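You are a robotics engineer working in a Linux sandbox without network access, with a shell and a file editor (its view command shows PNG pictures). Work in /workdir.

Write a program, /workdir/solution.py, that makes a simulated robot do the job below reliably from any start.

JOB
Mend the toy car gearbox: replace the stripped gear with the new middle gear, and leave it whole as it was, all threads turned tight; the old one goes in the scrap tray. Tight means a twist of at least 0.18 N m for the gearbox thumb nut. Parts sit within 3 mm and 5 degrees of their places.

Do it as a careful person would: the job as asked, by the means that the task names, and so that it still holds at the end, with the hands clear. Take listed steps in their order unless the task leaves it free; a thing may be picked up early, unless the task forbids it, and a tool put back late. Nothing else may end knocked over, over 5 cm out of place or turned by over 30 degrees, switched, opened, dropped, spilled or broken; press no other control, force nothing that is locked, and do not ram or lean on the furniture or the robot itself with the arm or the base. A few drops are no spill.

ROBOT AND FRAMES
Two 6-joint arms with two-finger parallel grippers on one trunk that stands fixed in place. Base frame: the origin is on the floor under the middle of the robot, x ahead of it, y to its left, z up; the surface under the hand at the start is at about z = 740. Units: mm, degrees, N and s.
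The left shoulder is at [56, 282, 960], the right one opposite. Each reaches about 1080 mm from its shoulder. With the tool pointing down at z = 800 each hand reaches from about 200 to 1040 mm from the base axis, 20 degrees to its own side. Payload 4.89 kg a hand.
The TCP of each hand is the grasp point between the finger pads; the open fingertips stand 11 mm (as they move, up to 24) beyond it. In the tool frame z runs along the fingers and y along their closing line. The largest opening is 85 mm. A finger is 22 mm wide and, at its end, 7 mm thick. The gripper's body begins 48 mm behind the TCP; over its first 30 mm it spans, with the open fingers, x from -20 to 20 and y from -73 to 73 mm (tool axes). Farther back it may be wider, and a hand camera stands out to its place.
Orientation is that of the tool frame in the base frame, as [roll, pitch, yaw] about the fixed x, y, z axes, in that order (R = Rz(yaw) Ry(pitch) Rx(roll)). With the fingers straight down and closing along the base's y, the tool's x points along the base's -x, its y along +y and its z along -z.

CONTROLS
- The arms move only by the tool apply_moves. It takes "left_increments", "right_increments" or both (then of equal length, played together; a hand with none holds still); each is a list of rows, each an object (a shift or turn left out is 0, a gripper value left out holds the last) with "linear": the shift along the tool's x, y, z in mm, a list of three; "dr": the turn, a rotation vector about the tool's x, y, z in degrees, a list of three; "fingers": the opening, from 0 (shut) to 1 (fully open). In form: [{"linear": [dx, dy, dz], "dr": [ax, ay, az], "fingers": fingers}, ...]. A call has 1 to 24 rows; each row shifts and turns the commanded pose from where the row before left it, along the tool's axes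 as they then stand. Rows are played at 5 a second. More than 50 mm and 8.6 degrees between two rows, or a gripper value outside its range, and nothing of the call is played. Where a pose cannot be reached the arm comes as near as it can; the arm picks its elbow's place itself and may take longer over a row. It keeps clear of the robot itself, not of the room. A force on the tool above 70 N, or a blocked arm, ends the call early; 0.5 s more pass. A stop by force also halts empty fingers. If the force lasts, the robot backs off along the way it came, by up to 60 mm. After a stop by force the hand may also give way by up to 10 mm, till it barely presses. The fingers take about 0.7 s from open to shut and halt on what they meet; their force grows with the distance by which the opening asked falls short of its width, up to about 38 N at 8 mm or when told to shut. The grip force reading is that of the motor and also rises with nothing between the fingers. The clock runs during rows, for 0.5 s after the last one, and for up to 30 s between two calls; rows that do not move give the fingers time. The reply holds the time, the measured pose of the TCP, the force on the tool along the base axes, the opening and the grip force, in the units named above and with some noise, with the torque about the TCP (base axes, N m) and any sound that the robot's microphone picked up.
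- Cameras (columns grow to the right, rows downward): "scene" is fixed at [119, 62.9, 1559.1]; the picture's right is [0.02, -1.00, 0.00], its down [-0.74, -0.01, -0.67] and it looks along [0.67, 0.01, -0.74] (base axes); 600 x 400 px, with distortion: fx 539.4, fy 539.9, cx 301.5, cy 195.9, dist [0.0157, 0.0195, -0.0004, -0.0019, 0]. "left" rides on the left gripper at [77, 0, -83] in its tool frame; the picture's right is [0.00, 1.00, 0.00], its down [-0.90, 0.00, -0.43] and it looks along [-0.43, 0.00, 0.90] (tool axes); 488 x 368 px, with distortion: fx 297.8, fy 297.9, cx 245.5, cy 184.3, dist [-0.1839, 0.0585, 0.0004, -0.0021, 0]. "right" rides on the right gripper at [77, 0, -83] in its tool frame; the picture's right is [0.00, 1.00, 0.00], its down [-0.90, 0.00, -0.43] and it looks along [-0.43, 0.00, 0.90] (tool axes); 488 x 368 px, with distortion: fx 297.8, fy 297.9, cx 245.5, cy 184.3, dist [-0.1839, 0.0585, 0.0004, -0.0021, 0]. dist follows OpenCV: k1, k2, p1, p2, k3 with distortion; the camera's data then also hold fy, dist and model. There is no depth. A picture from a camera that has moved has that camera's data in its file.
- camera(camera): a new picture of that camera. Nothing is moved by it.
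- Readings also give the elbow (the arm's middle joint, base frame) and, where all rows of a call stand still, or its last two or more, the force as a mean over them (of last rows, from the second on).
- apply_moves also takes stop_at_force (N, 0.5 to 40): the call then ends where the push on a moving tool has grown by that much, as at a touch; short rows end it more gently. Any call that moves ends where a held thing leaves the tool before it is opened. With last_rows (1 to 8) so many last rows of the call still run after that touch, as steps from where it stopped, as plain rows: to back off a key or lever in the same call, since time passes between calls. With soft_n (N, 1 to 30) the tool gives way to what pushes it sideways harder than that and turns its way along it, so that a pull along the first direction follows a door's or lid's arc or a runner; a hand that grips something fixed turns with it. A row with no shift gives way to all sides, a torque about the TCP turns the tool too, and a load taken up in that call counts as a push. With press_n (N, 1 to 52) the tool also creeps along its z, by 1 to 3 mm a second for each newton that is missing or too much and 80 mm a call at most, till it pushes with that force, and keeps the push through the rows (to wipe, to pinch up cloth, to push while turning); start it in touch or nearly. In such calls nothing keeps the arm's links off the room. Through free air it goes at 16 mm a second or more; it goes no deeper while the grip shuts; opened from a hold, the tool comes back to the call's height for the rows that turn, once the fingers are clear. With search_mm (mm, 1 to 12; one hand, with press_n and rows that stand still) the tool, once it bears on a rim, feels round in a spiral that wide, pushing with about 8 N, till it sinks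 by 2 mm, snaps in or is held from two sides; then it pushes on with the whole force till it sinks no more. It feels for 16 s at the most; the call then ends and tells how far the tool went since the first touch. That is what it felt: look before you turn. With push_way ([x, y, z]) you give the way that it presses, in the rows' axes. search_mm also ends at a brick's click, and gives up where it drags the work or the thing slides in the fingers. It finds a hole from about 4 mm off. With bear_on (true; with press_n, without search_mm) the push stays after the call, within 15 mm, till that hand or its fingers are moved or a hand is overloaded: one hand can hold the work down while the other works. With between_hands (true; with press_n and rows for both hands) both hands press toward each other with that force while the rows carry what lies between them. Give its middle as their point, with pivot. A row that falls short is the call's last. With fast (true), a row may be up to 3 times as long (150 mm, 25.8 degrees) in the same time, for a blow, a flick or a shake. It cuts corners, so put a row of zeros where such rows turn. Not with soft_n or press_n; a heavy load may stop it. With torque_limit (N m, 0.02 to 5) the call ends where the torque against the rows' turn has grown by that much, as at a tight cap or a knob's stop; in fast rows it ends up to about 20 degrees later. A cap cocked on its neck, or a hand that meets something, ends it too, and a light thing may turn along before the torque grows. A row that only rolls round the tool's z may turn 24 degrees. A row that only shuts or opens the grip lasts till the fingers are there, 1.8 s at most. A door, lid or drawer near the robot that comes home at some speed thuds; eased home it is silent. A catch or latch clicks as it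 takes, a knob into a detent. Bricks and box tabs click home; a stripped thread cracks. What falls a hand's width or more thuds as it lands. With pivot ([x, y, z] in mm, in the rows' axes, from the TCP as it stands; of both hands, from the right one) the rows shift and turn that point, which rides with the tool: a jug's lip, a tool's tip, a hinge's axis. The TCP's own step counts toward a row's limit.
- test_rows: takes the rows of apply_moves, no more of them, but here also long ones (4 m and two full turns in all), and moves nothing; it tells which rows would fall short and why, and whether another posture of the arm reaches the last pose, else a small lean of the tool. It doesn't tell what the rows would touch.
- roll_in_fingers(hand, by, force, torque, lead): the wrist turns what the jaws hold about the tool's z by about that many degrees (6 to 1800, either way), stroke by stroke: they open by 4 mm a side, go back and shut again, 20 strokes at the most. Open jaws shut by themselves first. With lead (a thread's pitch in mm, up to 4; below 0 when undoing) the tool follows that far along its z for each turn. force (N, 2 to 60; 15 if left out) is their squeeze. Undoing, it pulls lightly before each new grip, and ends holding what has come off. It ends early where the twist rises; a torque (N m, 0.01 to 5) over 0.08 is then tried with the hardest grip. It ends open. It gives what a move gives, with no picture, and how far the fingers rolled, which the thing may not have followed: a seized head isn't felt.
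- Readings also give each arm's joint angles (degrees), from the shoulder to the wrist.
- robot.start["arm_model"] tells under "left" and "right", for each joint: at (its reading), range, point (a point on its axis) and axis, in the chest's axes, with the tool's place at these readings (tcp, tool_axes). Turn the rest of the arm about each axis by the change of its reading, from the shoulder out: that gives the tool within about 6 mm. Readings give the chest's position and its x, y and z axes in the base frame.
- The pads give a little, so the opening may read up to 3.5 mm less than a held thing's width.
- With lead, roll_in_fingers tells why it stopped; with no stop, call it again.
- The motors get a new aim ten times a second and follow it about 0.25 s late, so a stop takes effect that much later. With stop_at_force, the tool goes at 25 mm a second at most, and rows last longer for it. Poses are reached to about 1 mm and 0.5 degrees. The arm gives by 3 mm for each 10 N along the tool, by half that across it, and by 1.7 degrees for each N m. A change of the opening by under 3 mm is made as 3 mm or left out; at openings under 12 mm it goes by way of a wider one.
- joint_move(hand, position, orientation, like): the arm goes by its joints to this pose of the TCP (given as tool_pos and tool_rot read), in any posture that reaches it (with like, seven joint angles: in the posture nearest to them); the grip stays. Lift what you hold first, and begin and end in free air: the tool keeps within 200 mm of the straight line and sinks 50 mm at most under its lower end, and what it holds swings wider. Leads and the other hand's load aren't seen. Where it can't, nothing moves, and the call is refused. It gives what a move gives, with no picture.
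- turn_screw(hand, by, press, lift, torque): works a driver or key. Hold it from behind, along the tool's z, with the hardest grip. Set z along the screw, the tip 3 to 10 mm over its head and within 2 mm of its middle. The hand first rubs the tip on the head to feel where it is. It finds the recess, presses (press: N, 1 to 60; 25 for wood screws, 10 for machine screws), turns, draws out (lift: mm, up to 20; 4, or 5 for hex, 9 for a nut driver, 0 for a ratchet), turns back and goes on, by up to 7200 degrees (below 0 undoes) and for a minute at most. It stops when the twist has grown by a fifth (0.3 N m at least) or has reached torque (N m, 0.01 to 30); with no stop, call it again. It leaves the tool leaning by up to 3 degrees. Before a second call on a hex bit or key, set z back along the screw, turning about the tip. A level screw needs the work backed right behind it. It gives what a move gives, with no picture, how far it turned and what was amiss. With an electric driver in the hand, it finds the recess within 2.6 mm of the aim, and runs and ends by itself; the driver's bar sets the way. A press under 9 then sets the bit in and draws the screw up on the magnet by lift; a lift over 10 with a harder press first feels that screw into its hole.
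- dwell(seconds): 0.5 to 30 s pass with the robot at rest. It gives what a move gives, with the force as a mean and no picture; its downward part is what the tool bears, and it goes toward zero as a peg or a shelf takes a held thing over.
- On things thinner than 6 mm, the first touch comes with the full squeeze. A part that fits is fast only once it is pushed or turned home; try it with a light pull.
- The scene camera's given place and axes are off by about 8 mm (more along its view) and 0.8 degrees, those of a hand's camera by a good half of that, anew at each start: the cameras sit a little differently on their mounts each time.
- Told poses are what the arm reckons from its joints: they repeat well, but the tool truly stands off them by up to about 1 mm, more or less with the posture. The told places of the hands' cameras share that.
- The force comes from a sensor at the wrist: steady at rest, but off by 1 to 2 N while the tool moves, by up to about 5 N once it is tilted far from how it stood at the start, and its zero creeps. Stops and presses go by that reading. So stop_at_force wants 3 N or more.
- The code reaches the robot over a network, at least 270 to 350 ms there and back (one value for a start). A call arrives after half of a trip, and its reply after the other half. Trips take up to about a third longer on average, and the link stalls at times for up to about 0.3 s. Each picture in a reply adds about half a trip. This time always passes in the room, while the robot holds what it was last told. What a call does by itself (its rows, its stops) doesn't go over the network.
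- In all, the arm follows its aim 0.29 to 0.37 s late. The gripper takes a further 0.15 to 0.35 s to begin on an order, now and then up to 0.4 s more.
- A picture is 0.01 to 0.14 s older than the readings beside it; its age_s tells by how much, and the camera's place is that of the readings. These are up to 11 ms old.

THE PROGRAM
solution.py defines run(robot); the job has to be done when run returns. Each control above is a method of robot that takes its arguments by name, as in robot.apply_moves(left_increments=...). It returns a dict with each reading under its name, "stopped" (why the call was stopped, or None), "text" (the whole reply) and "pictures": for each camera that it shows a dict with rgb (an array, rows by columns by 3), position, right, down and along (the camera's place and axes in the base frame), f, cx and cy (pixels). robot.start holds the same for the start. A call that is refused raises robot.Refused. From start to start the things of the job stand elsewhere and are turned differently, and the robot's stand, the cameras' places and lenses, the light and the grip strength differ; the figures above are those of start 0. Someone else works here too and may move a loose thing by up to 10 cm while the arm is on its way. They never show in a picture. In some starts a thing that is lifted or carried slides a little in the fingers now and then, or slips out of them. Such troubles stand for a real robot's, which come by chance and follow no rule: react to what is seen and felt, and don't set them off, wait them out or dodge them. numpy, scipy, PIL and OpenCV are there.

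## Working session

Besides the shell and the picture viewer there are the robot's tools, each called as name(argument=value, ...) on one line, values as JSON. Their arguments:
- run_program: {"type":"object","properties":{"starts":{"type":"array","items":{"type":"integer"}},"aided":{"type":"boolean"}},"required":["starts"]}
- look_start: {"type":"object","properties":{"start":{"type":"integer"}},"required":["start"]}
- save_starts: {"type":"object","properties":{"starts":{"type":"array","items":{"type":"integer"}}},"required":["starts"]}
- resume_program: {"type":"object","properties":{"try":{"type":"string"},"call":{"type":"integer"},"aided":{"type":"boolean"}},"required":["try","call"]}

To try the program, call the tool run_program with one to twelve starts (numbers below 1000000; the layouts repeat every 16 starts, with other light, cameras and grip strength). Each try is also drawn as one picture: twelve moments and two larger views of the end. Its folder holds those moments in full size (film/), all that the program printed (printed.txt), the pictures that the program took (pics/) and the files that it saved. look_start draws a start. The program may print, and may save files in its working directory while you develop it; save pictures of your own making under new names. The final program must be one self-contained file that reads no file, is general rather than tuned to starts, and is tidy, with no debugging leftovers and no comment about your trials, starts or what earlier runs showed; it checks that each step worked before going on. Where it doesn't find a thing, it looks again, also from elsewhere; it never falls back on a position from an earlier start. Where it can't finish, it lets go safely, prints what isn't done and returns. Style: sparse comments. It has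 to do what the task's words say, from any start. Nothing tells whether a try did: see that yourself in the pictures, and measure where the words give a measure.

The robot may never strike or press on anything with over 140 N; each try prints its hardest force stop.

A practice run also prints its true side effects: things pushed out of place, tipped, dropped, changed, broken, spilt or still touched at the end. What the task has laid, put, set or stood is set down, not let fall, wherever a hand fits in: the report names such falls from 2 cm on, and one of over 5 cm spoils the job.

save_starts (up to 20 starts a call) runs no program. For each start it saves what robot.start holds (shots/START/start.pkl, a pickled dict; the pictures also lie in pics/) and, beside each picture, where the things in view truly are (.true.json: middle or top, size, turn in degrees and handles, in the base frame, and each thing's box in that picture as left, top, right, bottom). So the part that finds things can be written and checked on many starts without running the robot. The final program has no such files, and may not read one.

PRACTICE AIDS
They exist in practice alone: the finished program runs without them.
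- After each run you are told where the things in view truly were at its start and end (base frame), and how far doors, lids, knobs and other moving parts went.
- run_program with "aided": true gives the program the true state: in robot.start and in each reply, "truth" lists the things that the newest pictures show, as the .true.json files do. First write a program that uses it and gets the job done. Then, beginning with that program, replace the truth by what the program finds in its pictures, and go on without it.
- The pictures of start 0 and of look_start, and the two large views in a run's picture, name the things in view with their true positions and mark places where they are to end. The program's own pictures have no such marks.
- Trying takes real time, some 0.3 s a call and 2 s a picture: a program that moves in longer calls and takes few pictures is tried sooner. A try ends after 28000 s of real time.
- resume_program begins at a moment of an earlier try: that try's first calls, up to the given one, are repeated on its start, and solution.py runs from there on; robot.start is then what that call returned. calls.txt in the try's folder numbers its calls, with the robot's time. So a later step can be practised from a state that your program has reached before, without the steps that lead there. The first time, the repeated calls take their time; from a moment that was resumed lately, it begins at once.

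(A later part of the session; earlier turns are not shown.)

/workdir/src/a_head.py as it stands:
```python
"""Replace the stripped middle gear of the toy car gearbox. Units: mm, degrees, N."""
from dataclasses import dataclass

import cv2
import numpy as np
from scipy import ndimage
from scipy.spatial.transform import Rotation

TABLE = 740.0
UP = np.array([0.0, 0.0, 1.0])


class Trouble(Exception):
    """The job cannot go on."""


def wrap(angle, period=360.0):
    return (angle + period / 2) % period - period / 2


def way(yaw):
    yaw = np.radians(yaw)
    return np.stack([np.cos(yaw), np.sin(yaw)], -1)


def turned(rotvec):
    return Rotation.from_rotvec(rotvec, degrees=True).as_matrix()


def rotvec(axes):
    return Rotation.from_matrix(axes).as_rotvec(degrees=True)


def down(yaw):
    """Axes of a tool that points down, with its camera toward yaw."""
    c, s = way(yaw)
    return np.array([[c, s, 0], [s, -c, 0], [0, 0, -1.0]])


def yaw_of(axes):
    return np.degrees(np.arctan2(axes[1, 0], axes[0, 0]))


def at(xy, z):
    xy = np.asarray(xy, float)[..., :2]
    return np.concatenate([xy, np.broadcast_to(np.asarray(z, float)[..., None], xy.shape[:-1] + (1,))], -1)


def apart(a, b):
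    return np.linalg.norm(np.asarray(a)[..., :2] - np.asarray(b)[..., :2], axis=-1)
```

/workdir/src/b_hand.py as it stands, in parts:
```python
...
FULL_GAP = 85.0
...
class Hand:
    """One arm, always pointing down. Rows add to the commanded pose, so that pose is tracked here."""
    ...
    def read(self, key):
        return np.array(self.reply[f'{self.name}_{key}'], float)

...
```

```bash
cd /workdir/src; cat > c_view.py <<'EOF'

# ---------------------------------------------------------------- pictures

WOOD = np.array([195.0, 160.0, 117.0])


def fingertip(gap):
    """How far the fingertips stand beyond the TCP."""
    return 24.5 - 13.5 * (gap / FULL_GAP) ** 2.6


def ramp(value, low, high):
    return np.clip((value - low) / (high - low), 0, 1)


class View:
    """A hand camera's picture, with its colours balanced on the table's wood and the fingers masked out."""

    def __init__(self, hand, picture):
        self.hand = hand
        u, _, v = np.linalg.svd(np.array([picture['right'], picture['down'], picture['along']], float).T)
        self.told = np.array(picture['position'], float), u @ v
        self.focal = np.array([picture['f'], picture.get('fy', picture['f'])], float)
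        self.middle = np.array([picture['cx'], picture['cy']], float)
        self.dist = np.array(picture.get('dist', np.zeros(5)), float)
        self.tool = Pose(hand.position, hand.axes)
        rgb = cv2.GaussianBlur(np.asarray(picture['rgb'], np.float32), (0, 0), 0.6) + 4
        self.clear = self.finger_mask(rgb.shape[:2], hand.gap)
        r, g, b = np.log(rgb).transpose(2, 0, 1)
        wood = (self.clear > 0) & (abs(r - g - 0.2) < 0.13) & (abs(g - b - 0.32) < 0.13) & (g > 4.3)
        self.rgb = rgb * (WOOD / np.median(rgb[wood], 0)).astype(np.float32) if wood.mean() > 0.03 else rgb
        self.colours = self.classify(self.rgb)

    def finger_mask(self, shape, gap):
        tip, inner = fingertip(gap), gap / 2
        links = [[(11, inner, tip), (11, inner + 8, tip), (11, inner, tip - 40), (11, inner + 11, tip - 40)],
                 [(13, inner, tip - 38), (13, inner + 16, tip - 36), (14, inner, tip - 60), (14, inner + 28, tip - 50)],
                 [(20, inner + 10, tip - 44), (20, inner + 26, tip - 44), (20, 70, -55), (20, 10, -60)]]
        clear = np.ones(shape, np.float32)
        for link in links:
            for side in (-1, 1):
                corners = self.tool.place([(sx * x, side * y, z) for x, y, z in link for sx in (-1, 1)])
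                hull = cv2.convexHull(np.clip(self.project(corners, np.inf), -2000, 2000).astype(np.int32))
                cv2.fillConvexPoly(clear, hull, 0)
        margin = 4 if self.hand.calibrated else 14
        return cv2.erode(clear, cv2.getStructuringElement(cv2.MORPH_ELLIPSE, (2 * margin + 1,) * 2))

    @staticmethod
    def classify(rgb):
        r, g, b = np.log(rgb).transpose(2, 0, 1)
        warm, light = r - b, rgb.sum(2) / WOOD.sum()
        plain = ramp(abs(warm), 0.34, 0.2)
        red, yellow = ramp(r - g, 0.4, 0.6), ramp(g - b, 0.5, 0.66) * ramp(r - g, 0.42, 0.3)
        wood = ramp(warm, 0.2, 0.32) * ramp(r - g, 0.02, 0.1) * ramp(light, 0.35, 0.5) * (1 - red) * (1 - yellow)
        colours = dict(red=red, yellow=yellow, wood=wood, plain=plain, blue=ramp(warm, -0.3, -0.5),
                       khaki=ramp(warm, 0.25, 0.4) * (1 - red) * (1 - yellow),
                       white=plain * ramp(light, 0.8, 1.1), paper=plain * ramp(light, 0.6, 0.9),
                       dark=ramp(light, 0.75, 0.55) * ramp(abs(warm), 0.6, 0.4))
        return {name: image.astype(np.float32) for name, image in colours.items()}

    def camera(self):
        centre, axes = self.told
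        return centre + axes @ self.hand.mount[:3], axes @ turned(self.hand.mount[3:])

    def project(self, points, widest=2.5):
        centre, axes = self.camera()
        local = (points - centre) @ axes
        x, y = np.moveaxis(local[..., :2] / np.maximum(local[..., 2:], 1.0), -1, 0)
        outside = x * x + y * y > widest
        k1, k2, p1, p2, k3 = self.dist
        r2 = np.minimum(x * x + y * y, 2.5)
        k = 1 + r2 * (k1 + r2 * (k2 + r2 * k3))
        bent = np.stack([x * k + 2 * p1 * x * y + p2 * (r2 + 2 * x * x),
                         y * k + p1 * (r2 + 2 * y * y) + 2 * p2 * x * y], -1)
        return np.where(outside[..., None], -1e4, bent * self.focal + self.middle)

    def sample(self, image, pixels):
        """The image's values at the pixels, and which of them show the scene."""
        where = np.moveaxis(pixels[..., ::-1], -1, 0)
        return ndimage.map_coordinates(image, where, order=1), ndimage.map_coordinates(self.clear, where, order=0) > 0

EOF
python3 - <<'EOF'
import re
s=open('/workdir/src/a_head.py').read()
s+='''
@dataclass
class Pose:
    origin: np.ndarray
    axes: np.ndarray

    @staticmethod
    def flat(xy, yaw, z=TABLE):
        return Pose(at(xy, z), turned(UP * yaw))

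    @property
    def yaw(self):
        return yaw_of(self.axes)

    @property
    def tilt(self):
        return np.degrees(np.arccos(min(abs(self.axes[2, 2]), 1)))

    def place(self, points):
        return np.asarray(points, float) @ self.axes.T + self.origin

    def inverse(self):
        return Pose(-self.origin @ self.axes, self.axes.T)

    def __matmul__(self, other):
        return Pose(self.place(other.origin), self.axes @ other.axes)

'''
open('/workdir/src/a_head.py','w').write(s)
EOF
cat > /workdir/dev/lib.py <<'EOF'
import sys,pickle,glob,types,numpy as np,cv2,os
def load(*parts):
    m=types.ModuleType('sol'); sys.modules['sol']=m
    src=''.join(open(f'/workdir/src/{p}').read() for p in sorted(os.listdir('/workdir/src')) if p.endswith('.py') and p[0] in parts)
    open('/tmp/sol_cat.py','w').write(src); exec(compile(src,'/tmp/sol_cat.py','exec'),m.__dict__); return m
class Run:
    def __init__(s,m,d):
        s.m=m; S=pickle.load(open(d+'/shots.pkl','rb'))
        if isinstance(S[0],tuple): S=[dict(n=i,tag=t[0],cam=t[1],pic=t[2]['pictures'][t[1]],truth=t[2].get('truth'),read=t[3]) for i,t in enumerate(S)]
        s.shots=S; st=pickle.load(open('/workdir/shots/0/start.pkl','rb'))
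        s.robot=types.SimpleNamespace(start=st); s.hands={n:m.Hand(s.robot,n) for n in('left','right')}
        s.T={}
        for x in S:
            for t in x['truth'] or []: s.T.setdefault(t['name'],t)
    def view(s,x):
        if isinstance(x,int): x=s.shots[x]
        h=s.hands[x['cam']]; h.reply=x['read']; return s.m.View(h,x['pic'])
    def tagged(s,*tags): return [s.view(x) for x in s.shots if x['tag'] in tags and x['cam']!='scene']
    def pose(s,name,z=740.):
        t=s.T[name]; return s.m.Pose.flat(t['centre'][:2],t['yaw'],z)
def runs(pat): return sorted(glob.glob('/workdir/runs/'+pat),key=lambda d:int(d.split('start')[1]))
def tile(ims,cols,out='/tmp/m1.png'):
    ims=[np.clip(i,0,255).astype(np.uint8) for i in ims]
    H=max(i.shape[0] for i in ims);W=max(i.shape[1] for i in ims)
    ims=[cv2.copyMakeBorder(i,0,H-i.shape[0],0,W-i.shape[1],0) for i in ims]
    while len(ims)%cols: ims.append(ims[0]*0)
    cv2.imwrite(out,np.vstack([np.hstack(ims[i:i+cols]) for i in range(0,len(ims),cols)])[...,::-1])
def classes(v):
    c=v.colours; o=np.zeros_like(v.rgb)
    for k,col in dict(wood=(140,90,40),yellow=(255,255,0),red=(255,0,0),blue=(0,0,255),white=(255,255,255),dark=(0,90,0)).items(): o+=c[k][...,None]*np.array(col)
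    return o*(0.4+0.6*v.clear[...,None])
EOF
cd /workdir; cat > /tmp/t.py <<'EOF'
import sys; sys.path.insert(0,'/workdir/dev'); from lib import *
m=load(*'abc')
ims=[]
for d,ii in (('003_start2',[5,6,7]),('007_start2',[2,3]),('006_start2',[2])):
    r=Run(m,'/workdir/runs/'+d); h=r.hands['left']; h.mount=np.array([-0.15,1.55,-4.4,0.3,0.2,0.6]); h.calibrated=True
    for i in ii:
        v=r.view(i); o=v.rgb.copy(); o[(v.clear>0)&(cv2.erode(v.clear,np.ones((3,3)))==0)]=(0,255,0); ims+=[o]
for d,i in (('015_start0',5),('015_start5',8),('016_start8',5)):
    r=Run(m,'/workdir/runs/'+d); v=r.view(i); ims+=[v.rgb,classes(v)]
tile(ims,3)
EOF
python3 /tmp/t.py
```

```text
(no output)
```

View /tmp/m1.png

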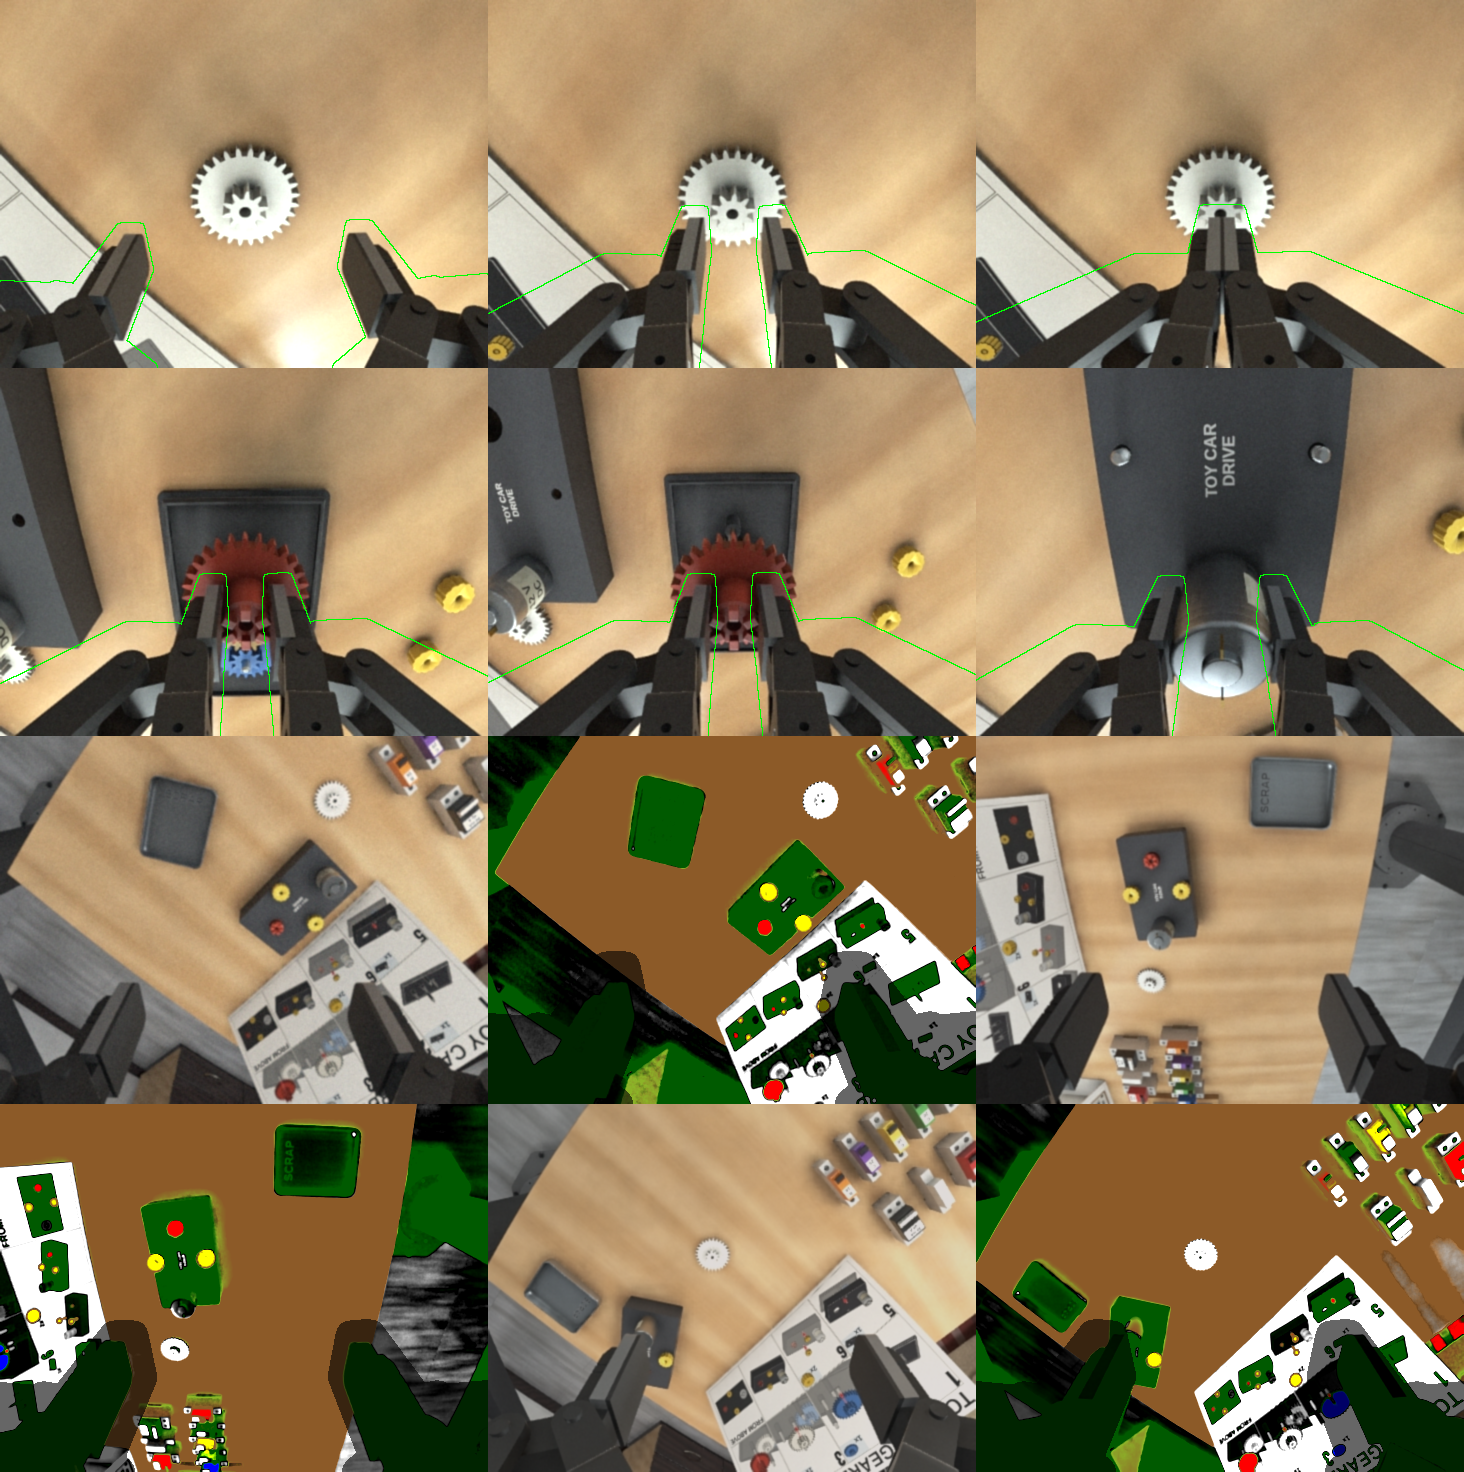

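```bash
cd /workdir/src; python3 - <<'EOF'
s=open('c_view.py').read()
s=s.replace('''                 [(13, inner, tip - 38), (13, inner + 16, tip - 36), (14, inner, tip - 60), (14, inner + 28, tip - 50)],
                 [(20, inner + 10, tip - 44), (20, inner + 26, tip - 44), (20, 70, -55), (20, 10, -60)]]''','''                 [(13, inner, tip - 38), (13, inner + 16, tip - 38), (14, inner, tip - 60), (14, inner + 28, tip - 52)],
                 [(15, inner + 10, tip - 48), (15, inner + 26, tip - 48), (15, 70, -58), (15, 10, -60)]]''')
s=s.replace('''    def camera(self):
        centre, axes = self.told
        return centre + axes @ self.hand.mount[:3], axes @ turned(self.hand.mount[3:])

    def project(self, points, widest=2.5):
        centre, axes = self.camera()
''','''    def camera(self, nudge=0.0):
        centre, axes = self.told
        mount = self.hand.mount + nudge
        return centre + axes @ mount[:3], axes @ turned(mount[3:])

    def project(self, points, nudge=0.0, widest=2.5):
        centre, axes = self.camera(nudge)
''')
s=s.replace("self.project(corners, np.inf)","self.project(corners, widest=np.inf)")
s=s.replace('''        self.colours = self.classify(self.rgb)
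''','''        self.colours = self.classify(self.rgb)
        self.shades = {name: self.rgb @ np.float32(mix) for name, mix in SHADES.items()}
''')
s=s.replace('''WOOD = np.array([195.0, 160.0, 117.0])
''','''WOOD = np.array([195.0, 160.0, 117.0])
SHADES = dict(dark=(-0.5, -0.4, -0.1), white=(0, 0.3, 0.7), yellow=(0, 1, -1), red=(1, -1, 0), blue=(-0.7, 0, 0.7),
              khaki=(1.2, 0, -0.9), grey=(-1, 0, 1))
''')
open('c_view.py','w').write(s)
EOF
cat > d_models.py <<'EOF'

# ---------------------------------------------------------------- what the things look like

@dataclass
class Edge:
    """An outline that runs anticlockwise round something that is strong in one shade."""
    points: np.ndarray
    tangents: np.ndarray
    shade: str
    top: float
    bottom: float

    @staticmethod
    def along(corners, shade, top, bottom=None, spacing=1.5):
        ring = np.vstack([corners, corners[:1]])
        run = np.r_[0, np.cumsum(apart(ring[1:], ring[:-1]))]
        marks = np.linspace(0, run[-1], int(round(run[-1] / spacing)), endpoint=False)
        before, points, after = (np.stack([np.interp(marks + d, run, c, period=run[-1]) for c in ring.T], -1)
                                 for d in (-0.3, 0, 0.3))
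        return Edge(points, (after - before) / apart(after, before)[:, None], shade, top, top if bottom is None else bottom)

    def seen_from(self, eye):
        """Points and tangents of the silhouette: a wall that faces the eye ends at its bottom."""
        d = eye[:2] - self.points
        facing = d[:, 0] * self.tangents[:, 1] > d[:, 1] * self.tangents[:, 0]
        return at(self.points, np.where(facing, self.bottom, self.top)), at(self.tangents, 0)


@dataclass
class Model:
    edges: list
    patches: list  # (colour, weight, height, points): where a colour is expected; weight < 0 where it is not
    period: float = 360.0  # of its turn about the upright


def circle(radius, centre=(0, 0), n=24):
    return np.array(centre) + radius * way(np.arange(n) * 360 / n)


def oblong(length, width, corner=0.1):
    return np.vstack([np.array([sx * (length / 2 - corner), sy * (width / 2 - corner)]) + corner * way(np.arange(0, 91, 15) + 90 * k)
                      for k, (sx, sy) in enumerate([(1, 1), (-1, 1), (-1, -1), (1, -1)])])


def border(length, width, spacing):
    return Edge.along(oblong(length, width), '', 0, spacing=spacing).points


def grid(xs, ys):
    return np.stack(np.meshgrid(xs, ys, indexing='ij'), -1).reshape(-1, 2)


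def toothed(count, flank, centre=(0, 0)):
    """Outline with a tooth on the x axis; flank holds (radius, half width) from root to tip."""
    side = [(r, np.degrees(half / r)) for r, half in flank]
    tooth = [(r, -a) for r, a in side] + side[::-1]
    return np.array(centre) + np.array([r * way(a + 360 * k / count) for k in range(count) for r, a in tooth])


STUDS = np.array([[0, 40.0], [0, -40.0]])
FIRST_PIN, MIDDLE_PIN, DRIVE_PIN, MOTOR = (np.array([x, 0.0]) for x in (-25, 13, 51, -63))
WHEEL_FLANK = [(25.5, 1.9), (28, 1.3), (30, 0.5)]
PINION_FLANK = [(7.5, 1.3), (10, 1.3), (12, 0.4)]
TOOTH = 360 / 28


def wheel(shade, top, centre=(0, 0)):
    return Edge.along(toothed(28, WHEEL_FLANK, centre), shade, top)


def nut_edges(top, centre=(0, 0)):
    return [Edge.along(circle(12.3, centre), 'yellow', top), Edge.along(circle(3, centre)[::-1], 'yellow', top, spacing=1)]


def case(top, bottom):
    return Edge.along(oblong(178, 104, 4), 'dark', top, bottom, spacing=2.5)


CASE_PATCHES = grid([-80, -30, 25, 80], [-44, -22, 22, 44])
CLOSED_BOX = Model([case(45, 0), *nut_edges(62, STUDS[0]), *nut_edges(62, STUDS[1])],
                   [('yellow', 1, 58, np.vstack([circle(7, stud, 5) for stud in STUDS])),
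                    ('red', 1, 53, circle(5, DRIVE_PIN, 5)), ('dark', 1, 45, CASE_PATCHES),
                    ('dark', -0.5, 45, border(200, 126, 40))])
NUT = Model(nut_edges(17), [('yellow', 1, 14, circle(8, n=8)), ('yellow', -1, 10, circle(21, n=12))], 30)
NEW_GEAR = Model([wheel('white', 8), Edge.along(circle(3)[::-1], 'white', 20, spacing=1)],
                 [('white', 1, 8, np.vstack([circle(23, n=14), circle(17, n=8)])), ('wood', 1, 4, circle(39, n=20))], TOOTH)
TRAY = Model([Edge.along(oblong(105, 130, 10), 'grey', 22, spacing=3)],
             [('plain', 1, 20, np.vstack([border(88, 113, 25), border(40, 60, 40)])),
              ('white', -0.5, 4, border(40, 60, 40)), ('wood', 1.5, 14, border(126, 151, 18))], 180)
LEAFLET_HEIGHT, LEAFLET_LEAN, LEAFLET_WIDTH = 265.0, 0.51, 420.0
LEAFLET = Model([], [('wood', 1, 0, grid(np.linspace(-200, 200, 13), [-8, -18])),
                     ('paper', 1, 3, grid(np.linspace(-204, 204, 14), [4]))]
                + [(colour, weight, z, grid(xs, [z * LEAFLET_LEAN])) for z in (40, 140, 240)
                   for colour, weight, xs in (('paper', 0.6, np.linspace(-203, 203, 8)), ('paper', -0.3, [-222, 222]))])

EOF
cat > e_fit.py <<'EOF'

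# ---------------------------------------------------------------- finding things

def colour_map(views, colour, points):
    """From -1 (not this colour) to 1 at each point; near 0 where no view shows it."""
    total, count = 0.0, 0.2
    for view in views:
        value, seen = view.sample(view.colours[colour], view.project(points))
        total, count = total + (2 * value - 1) * seen, count + seen
    return total / count


def search(views, model, middle, span, cell, yaws, z=TABLE, shun=()):
    """The flat pose within span of middle whose patches match best, and its score (1 at most)."""
    n = np.ceil(np.broadcast_to(span, 2) / cell).astype(int)
    pad = int(max(apart(points, (0, 0)).max() for *_, points in model.patches) / cell) + 2
    cells = np.stack(np.meshgrid(*(middle[k] + cell * np.arange(-n[k] - pad, n[k] + pad + 1) for k in (0, 1)), indexing='ij'), -1)
    maps = {key: colour_map(views, key[0], at(cells, z + key[1])).astype(np.float32)
            for key in {(colour, height) for colour, _, height, _ in model.patches}}
    places = cells[pad:-pad, pad:-pad]
    barred = sum((apart(places, point) < radius) * 9.0 for point, radius in shun)
    best = -np.inf, None
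    for yaw in yaws:
        score = np.zeros(places.shape[:2], np.float32)
        for colour, weight, height, points in model.patches:
            for i, j in np.round(points @ turned(UP * yaw)[:2, :2].T / cell).astype(int) + pad:
                score += maps[colour, height][i:i + score.shape[0], j:j + score.shape[1]] * (weight / len(points))
        score = ndimage.uniform_filter(score, 3) / sum(abs(patch[1]) for patch in model.patches) - barred
        peak = np.unravel_index(score.argmax(), score.shape)
        if score[peak] > best[0]:
            best = score[peak], Pose.flat(places[peak], yaw, z)
    return best[1], float(best[0])


def nudged(pose, change, frame):
    """The pose shifted and turned about its origin, along the axes of frame."""
    return Pose(pose.origin + frame @ change[:3], turned(frame @ change[3:6]) @ pose.axes)


def outline(view, model, pose):
    eye = pose.inverse().place(view.camera()[0])
    return [(edge.shade, *edge.seen_from(eye)) for edge in model.edges]


def across(view, pose, points, tangents):
    """Pixels of outline points and the outward directions there."""
    pixels = view.project(pose.place(points))
    dx, dy = (view.project(pose.place(points + 0.2 * tangents)) - pixels).T
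    return pixels, np.stack([-dy, dx], -1) / np.maximum(np.hypot(dx, dy), 1e-9)[:, None]


def settle(views, model, pose, changes, frame=np.eye(3)):
    """Of the changed poses, the one whose outline has the most contrast."""
    poses = [nudged(pose, change, frame) for change in changes]
    origins, axes = np.array([p.origin for p in poses]), np.array([p.axes for p in poses])
    score = np.zeros(len(poses))
    for view in views:
        for shade, points, tangents in outline(view, model, pose):
            outward = across(view, pose, points, tangents)[1] * 1.3
            pixels = view.project(points @ axes.transpose(0, 2, 1) + origins[:, None])
            (inside, a), (outside, b) = (view.sample(view.shades[shade], pixels + k * outward) for k in (-1, 1))
            score += (np.tanh((inside - outside) / 40) * a * b).sum(1)
    return poses[score.argmax()]


def spread(*ranges):
    """All combinations of changes, given (half range, step) for x, y, z and the three turns."""
    values = [np.arange(-half, half + 1e-6, step) if half else [0.0] for half, step in ranges]
    return np.stack(np.meshgrid(*values, indexing='ij'), -1).reshape(-1, len(values))


def edges_near(view, model, pose, reach):
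    """For each visible outline point: the point, its outward direction, the pixel of its edge and that edge's weight."""
    offsets = np.arange(-reach - 1.5, reach + 1.6, 0.5)
    found = []
    for shade, points, tangents in outline(view, model, pose):
        pixels, outward = across(view, pose, points, tangents)
        values, seen = view.sample(view.shades[shade], pixels[:, None] + outward[:, None] * offsets[:, None])
        drop = values[:, :-4] - values[:, 4:]
        peak = (drop * np.exp(-0.5 * (offsets[2:-2] / reach) ** 2))[:, 1:-1].argmax(1) + 1
        a, b, c = (drop[np.arange(len(drop)), peak + k] for k in (-1, 0, 1))
        offset = offsets[peak + 2] + 0.5 * np.clip((a - c) / np.minimum(2 * (a - 2 * b + c), -1e-6), -1, 1)
        parts = points, outward, pixels + outward * offset[:, None], ramp(b, 4, 22)
        found.append([part[seen.all(1)] for part in parts])
    return [np.concatenate(parts) for parts in zip(*found)]


FLAT = (20, 20, 0, 0, 0, 20)


def fit(views, model, pose, freedom=FLAT, frame=np.eye(3), reaches=(4, 2.5, 2), mount=(0,) * 6):
    """Pull the model's outline onto the pictures' edges. freedom and mount tell how far the pose and the camera's
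    mount may be off. Returns the pose, the share of the visible outline that fits, and the mount's correction."""
    sigma = np.array([*freedom, *mount], float)
    free, x = np.flatnonzero(sigma), np.zeros(12)
    hand, given, share = views[0].hand, views[0].hand.mount, 0.0
    for reach in reaches:
        found = [edges_near(view, model, nudged(pose, x, frame), reach) for view in views]
        strength = np.concatenate([f[3] for f in found])
        if len(strength) < 20:
            return pose, 0.0

        def misses(x):
            moved, nudge = nudged(pose, x, frame), given + x[6:] - hand.mount
            return np.concatenate([((view.project(moved.place(points), nudge) - pixels) * outward).sum(1)
                                   for view, (points, outward, pixels, _) in zip(views, found)])

        slopes = np.stack([(misses(x + 0.01 * np.eye(12)[k]) - misses(x)) / 0.01 for k in free], 1)
        for scale in (reach, reach / 2, reach / 4):
            miss = misses(x)
            weighted = slopes.T * (0.3 * strength / (1 + (miss / scale) ** 2) ** 2)
            x[free] -= np.linalg.solve(weighted @ slopes + np.diag(sigma[free] ** -2), weighted @ miss + x[free] / sigma[free] ** 2)
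        share = float(np.mean(strength * (abs(misses(x)) < 1.1)))
        hand.mount = given + x[6:]
    return nudged(pose, x, frame), share

EOF
cd /workdir; cat >> dev/lib.py <<'EOF'
def draw(m,v,model,pose,sc=2,crop=None):
    o=cv2.resize(np.clip(v.rgb*0.9,0,255),None,fx=sc,fy=sc,interpolation=cv2.INTER_CUBIC); P=[]
    for sh,p,t in m.outline(v,model,pose):
        px=(v.project(pose.place(p))+0.5)*sc-0.5; P+=list(px)
        for q in np.round(px).astype(int):
            if 0<=q[0]<o.shape[1] and 0<=q[1]<o.shape[0]: o[q[1],q[0]]=(0,255,0); 
    if crop:
        c=np.clip(np.median(P,0).astype(int)-crop//2,0,np.array(o.shape[1::-1])-crop); o=o[c[1]:c[1]+crop,c[0]:c[0]+crop]
    return o
def err(m,p,t,per=360): return '%5.1f %5.1f %6.1f'%(*(p.origin-t.origin)[:2],m.wrap(p.yaw-t.yaw,per))
EOF
cat > /tmp/t.py <<'EOF'
import sys,time; sys.path.insert(0,'/workdir/dev'); from lib import *
m=load(*'abcde')
for d in runs('01[56]_*'):
    r=Run(m,d); V=r.tagged('start','survey'); t0=time.time(); o=d[-7:].ljust(8)
    mid=np.array([650,0.])
    for name,model,yaws in (('gearbox base',m.CLOSED_BOX,np.arange(0,360,5)),('middle gear',m.NEW_GEAR,[0]),('scrap tray',m.TRAY,np.arange(0,180,5)),('gearbox leaflet',m.LEAFLET,np.arange(0,360,2))):
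        p,s=m.search(V,model,mid,(400,450),4 if 'leaf' not in name else 6,yaws); t=r.pose(name)
        if 'leaf' in name: t=m.Pose(t.place([0,-96.5,0]),t.axes)
        s2=m.search(V,model,mid,(400,450),4 if 'leaf' not in name else 6,yaws,shun=[(p.origin,90)])[1]
        o+=' | '+err(m,p,t,model.period)+' %.2f %.2f'%(s,s2)
    print(o,'%.1f'%(time.time()-t0))
EOF
python3 /tmp/t.py
```

```text
_start0  |  -4.0  -2.0    1.0 0.73 0.07 |   1.0  -1.0    5.0 0.87 0.20 |   0.0   0.0    0.0 0.92 0.44 |   4.9  -1.0   -2.0 0.31 0.19 1.8
_start1  |  -1.0   2.0   -2.0 0.66 0.03 |  -1.0   1.0   -1.3 0.84 0.28 |  -3.0   2.0    0.0 0.90 0.52 |  -4.1  -3.6   -1.0 0.41 0.35 1.7
_start2  |   3.0  -3.0   -3.0 0.68 0.01 |   2.0  -2.0    6.0 0.83 0.28 |   2.0  -1.0    0.0 0.88 0.48 | -104.6 656.0 -171.0 0.42 0.41 1.7
_start3  |   2.0   2.0    1.0 0.75 0.05 |   3.0   1.0    2.3 0.83 0.26 |   4.0   4.0    0.0 0.79 0.51 |  -2.8   0.2    1.0 0.44 0.32 1.7
_start4  |   3.0  -2.0    0.0 0.67 0.05 |   7.0  -3.0   -0.1 0.75 0.21 |   1.0  -4.0    0.0 0.86 0.46 |   8.4  -4.0    0.0 0.38 0.30 1.8
_start5  |  -7.0  -5.0    0.0 0.64 0.04 |  -4.0  -2.0   -5.6 0.75 0.31 |  -6.0  -2.0    0.0 0.91 0.44 |  -3.5  -2.0   -0.0 0.35 0.23 1.7
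_start6  |  -2.0   2.0    4.0 0.52 0.01 |   0.0   5.0   -0.9 0.67 0.20 |  -1.0   0.0    0.0 0.78 0.51 |   5.3  -3.8    1.0 0.37 0.34 1.7
_start7  |   0.0   7.0    3.0 0.68 0.09 |   3.0   4.0   -3.9 0.73 0.20 |  -2.0   5.0    0.0 0.83 0.45 |   1.6   2.3   -0.0 0.44 0.26 1.8
_start8  |  -1.0   3.0    3.0 0.40 0.01 |   1.0   2.0    3.3 0.67 0.21 |   1.0   0.0    0.0 0.83 0.51 |   3.0  -1.7    3.0 0.40 0.29 1.8
_start9  | -11.0  -3.0   -4.0 0.47 0.01 |  -9.0 -10.0    0.7 0.53 0.15 | -10.0  -4.0    5.0 0.76 0.41 |  -3.8   5.7   -2.0 0.38 0.29 1.8
start10  |  -1.0  -1.0    0.0 0.69 0.04 |  -5.0  -6.0    4.0 0.58 0.22 |  -1.0   0.0    5.0 0.76 0.44 | -11.2  -7.0   -1.0 0.48 0.31 1.7
start11  |   0.0   1.0    0.0 0.81 0.07 |   2.0   1.0   -4.6 0.78 0.21 |  -1.0  -1.0    0.0 0.91 0.45 |   4.0  -2.9    2.0 0.41 0.40 1.7
start12  |   0.0   0.0    1.0 0.78 0.09 |   1.0  -3.0    4.6 0.80 0.23 |  -2.0   2.0    0.0 0.91 0.46 |   3.2  -1.3    0.0 0.34 0.26 1.7
start13  |  -4.0  -1.0   -0.0 0.69 0.04 |   0.0  -2.0    3.6 0.74 0.24 |  -3.0  -2.0    5.0 0.80 0.47 | -137.0 606.0 -170.0 0.47 0.43 1.8
start14  |  -1.0   2.0   -1.0 0.62 0.02 |  -2.0   4.0    5.3 0.72 0.19 |  -2.0   4.0    0.0 0.81 0.47 |   1.8   2.7   -1.0 0.35 0.28 1.8
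start15  |  -1.0   1.0   -1.0 0.75 0.06 |   1.0  -1.0   -3.9 0.82 0.20 |   0.0  -2.0    0.0 0.90 0.42 |   8.0   6.2    1.0 0.39 0.25 1.7
```

```bash
cd /workdir; cat > /tmp/t.py <<'EOF'
import sys,time; sys.path.insert(0,'/workdir/dev'); from lib import *
m=load(*'abcde')
ims=[]
for d in ('016_start2','016_start13','016_start7','015_start3'):
    r=Run(m,'/workdir/runs/'+d); V=r.tagged('start','survey'); t=r.pose('gearbox leaflet'); t=m.Pose(t.place([0,-96.5,0]),t.axes)
    X,Z=np.meshgrid(np.arange(-240,240),np.arange(285,-15,-1)); P=t.place(np.stack([X,Z*0.51,Z],-1))
    st=[]
    for v in V:
        px=v.project(P); a=np.stack([v.sample(v.rgb[...,k],px)[0] for k in range(3)],-1); a[~v.sample(v.clear,px)[1]]=np.nan; st.append(a)
    o=np.nan_to_num(np.nanmedian(st,0))
    for x in range(-200,201,50): o[:6,x+240]=(0,255,0)
    for z in range(0,280,50): o[285-z,:6]=(0,255,0)
    ims.append(cv2.resize(o,None,fx=1.5,fy=1.5))
tile(ims,2)
EOF
python3 /tmp/t.py 2>/dev/null
```

```text
(no output)
```

View /tmp/m1.png

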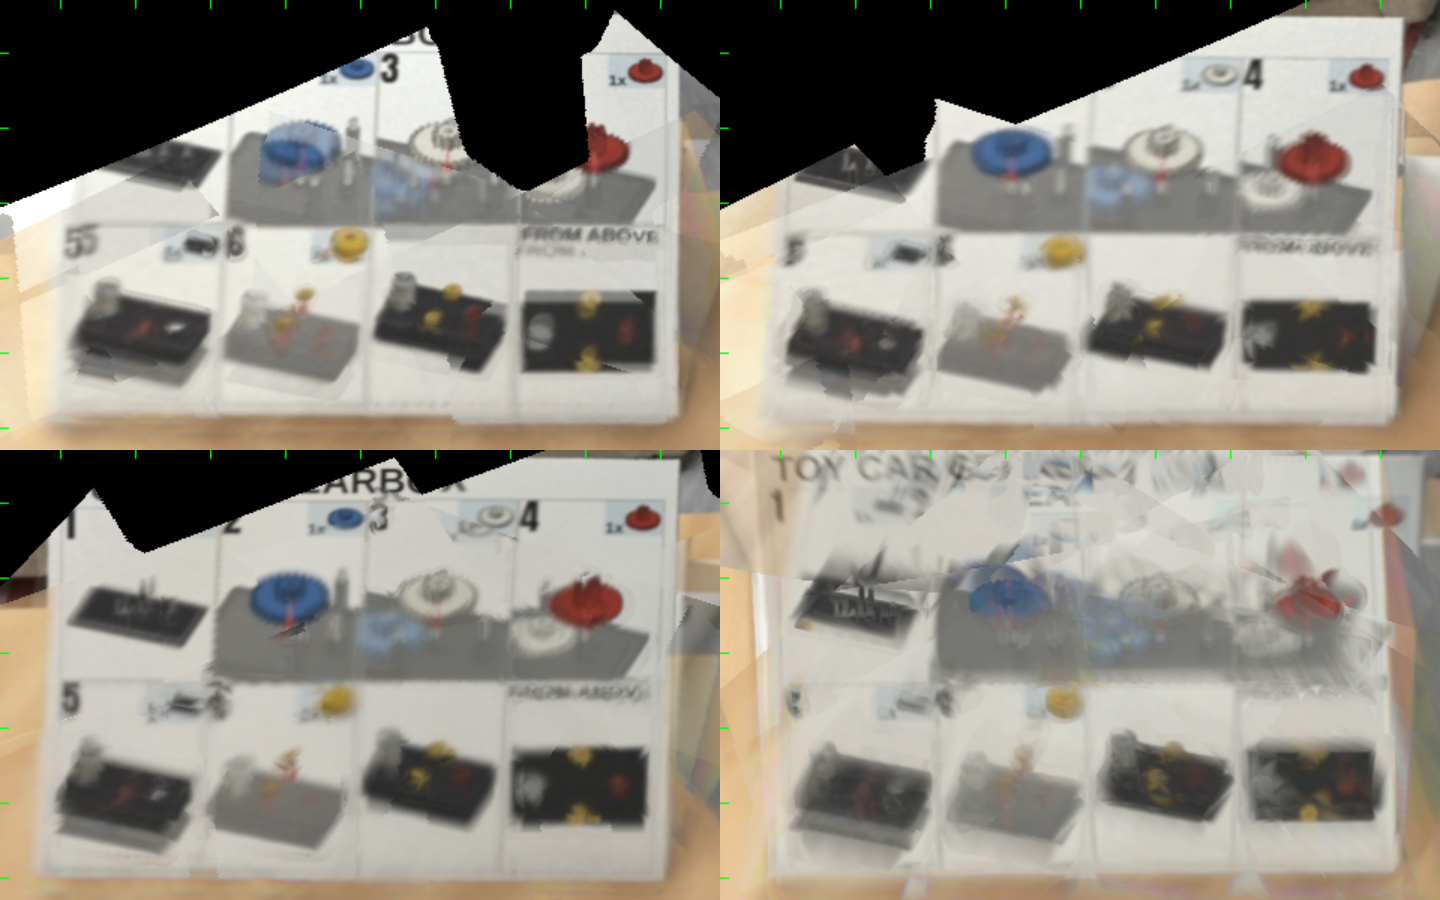

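```bash
cd /workdir; python3 - <<'EOF'
s=open('src/d_models.py').read()
i=s.index('LEAFLET = Model')
s=s[:i]+'''LEAFLET = Model([], [(colour, weight, z, grid(xs, [(z or -24) * LEAFLET_LEAN])) for colour, weight, z, xs in (
    ('wood', 1, 0, np.linspace(-200, 200, 13)), ('paper', 1, 12, np.linspace(-200, 200, 14)), ('paper', -0.3, 12, [-224, 224]),
    ('dark', 1, 60, [-175, -150, -125, 35, 55, 80, 125, 150, 180]), ('paper', 0.6, 104, np.linspace(-200, 200, 10)),
    ('blue', 0.3, 184, [-60, -35]), ('red', 0.3, 180, [140, 165]))])

'''
open('src/d_models.py','w').write(s)
s=open('src/e_fit.py').read()
s=s.replace('''    sigma = np.array([*freedom, *mount], float)
    free, x = np.flatnonzero(sigma), np.zeros(12)
    hand, given, share = views[0].hand, views[0].hand.mount, 0.0
''','''    sigma = np.array([*freedom, *mount], float)
    free, x = np.flatnonzero(sigma), np.zeros(12)
    hand, given, share = views[0].hand, views[0].hand.mount, 0.0
''')
open('src/e_fit.py','w').write(s)
EOF
cat > /tmp/t.py <<'EOF'
import sys,time; sys.path.insert(0,'/workdir/dev'); from lib import *
m=load(*'abcde')
ims=[]
for d in runs('01[56]_*'):
    r=Run(m,d); V=r.tagged('start','survey'); t0=time.time(); o=d[-7:].ljust(8)
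    mid=np.array([650,0.])
    yaws=np.arange(0,360,2)
    p,s=m.search(V,m.LEAFLET,mid,(400,450),6,yaws); t=r.pose('gearbox leaflet'); t=m.Pose(t.place([0,-96.5,0]),t.axes)
    s2=m.search(V,m.LEAFLET,mid,(400,450),6,yaws,shun=[(p.origin,200)])[1]
    o+=' | '+err(m,p,t)+' %.2f %.2f'%(s,s2)
    C=r.tagged('calib'); h=C[0].hand; t=r.pose('gearbox base')
    p,s=m.search(C,m.CLOSED_BOX,t.origin,100,2,np.arange(0,360,3))
    p,sh=m.fit(C,m.CLOSED_BOX,p,reaches=(16,10,6,3,2),mount=(5,5,5,.6,.6,.6))
    o+=' | %.2f '%s+err(m,p,t)+' sh %.2f '%sh+str(h.mount.round(1))
    h.calibrated=True; C=r.tagged('calib')
    e=[m.fit([v],m.CLOSED_BOX,p) for v in C]
    print(o,'%.1f'%(time.time()-t0),'single',np.round(np.abs([[*(q.origin-p.origin)[:2],m.wrap(q.yaw-p.yaw)] for q,_ in e]).max(0),2))
    if d.endswith(('t0','t3')): ims+=[draw(m,v,m.CLOSED_BOX,p,2,640) for v in C[:3]]
tile(ims,3)
EOF
python3 /tmp/t.py
```

```text
_start0  |  -1.1  -1.0   -2.0 0.66 0.11 | 0.88   0.1   0.6   -0.7 sh 0.78 [-1.2 -5.2 -0.2 -0.5  0.3  0.2] 1.1 single [0.19 0.13 0.04]
_start1  |  -4.1   2.4    1.0 0.76 0.17 | 0.75   0.5  -0.5   -0.1 sh 0.74 [-4.4  0.7  0.1 -0.3 -0.3 -0.1] 1.0 single [0.06 0.16 0.04]
_start2  |   3.4  -4.0    1.0 0.71 0.14 | 0.89  -0.2   0.0    0.3 sh 0.79 [-0.   0.4 -7.   0.1  0.2  0.1] 1.0 single [0.19 0.25 0.08]
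_start3  |  -2.8   6.2    1.0 0.46 0.10 | 0.85   0.3   1.1   -0.0 sh 0.78 [ 1.3 -0.8 -5.1 -0.1 -0.1 -0.1] 1.0 single [0.49 0.08 0.07]
_start4  |   2.4  -4.0    0.0 0.77 0.13 | 0.85  -0.6   0.4   -0.4 sh 0.80 [ 1.7 -2.4 -0.5 -0.2  0.2  0. ] 1.0 single [0.31 0.04 0.02]
_start5  |  -9.5  -8.0    2.0 0.75 0.16 | 0.90  -0.9  -0.3   -0.0 sh 0.75 [ 2.3  0.3  3.8 -0.1 -0.2 -0.2] 0.9 single [0.23 0.18 0.06]
_start6  |  -0.7  -3.8   -1.0 0.69 0.13 | 0.86   0.2  -0.2   -0.1 sh 0.73 [ 0.8 -2.4  1.9  0.1  0.1  0. ] 0.9 single [0.15 0.27 0.1 ]
_start7  |   1.6   2.3   -0.0 0.76 0.16 | 0.88  -0.6   0.3    0.1 sh 0.76 [-0.7 -2.7  5.4  0.2 -0.4 -0.2] 0.9 single [0.06 0.12 0.04]
_start8  |   3.0  -1.7   -1.0 0.68 0.16 | 0.88  -0.5   0.1    0.2 sh 0.74 [ 2.   1.9 -1.2 -0.4  0.1 -0. ] 0.9 single [0.24 0.17 0.05]
_start9  |  -9.8  -6.3    0.0 0.74 0.11 | 0.53   0.0   0.7   -0.5 sh 0.77 [ 5.5 -4.1 -2.6  0.4  0.5  0.1] 0.9 single [0.17 0.12 0.06]
start10  |  -5.2  -1.0    1.0 0.66 0.14 | 0.89   0.3   0.5    0.1 sh 0.78 [-1.9 -0.5  4.2  0.1 -0.   0. ] 0.9 single [0.22 0.22 0.07]
start11  |   4.0  -2.9    0.0 0.75 0.18 | 0.87  -0.0  -0.4   -0.3 sh 0.77 [-0.3 -3.9 -1.9 -0.   0.1  0.1] 0.9 single [0.13 0.14 0.1 ]
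start12  |   3.2  -1.3    0.0 0.84 0.16 | 0.89  -0.2  -0.8   -0.1 sh 0.77 [-3.1 -1.1  3.6  0.3  0.2  0.2] 0.9 single [0.17 0.13 0.11]
start13  |  -5.0  -0.0   -0.0 0.77 0.21 | 0.82  -0.3  -0.3    0.0 sh 0.74 [-1.9  2.2 -2.   0.4 -0.2 -0.1] 0.9 single [0.35 0.32 0.05]
start14  |  -4.2   8.7   -1.0 0.74 0.13 | 0.82   0.1   0.7   -0.3 sh 0.72 [ 1.6  2.3 11.4 -0.5  0.  -0. ] 0.9 single [0.46 0.25 0.09]
start15  |   2.0   6.2    1.0 0.73 0.17 | 0.80  -0.5   0.5    0.4 sh 0.80 [-5.1 -0.8 -6.4  0.   0.1  0.2] 0.9 single [0.29 0.06 0.04]
```

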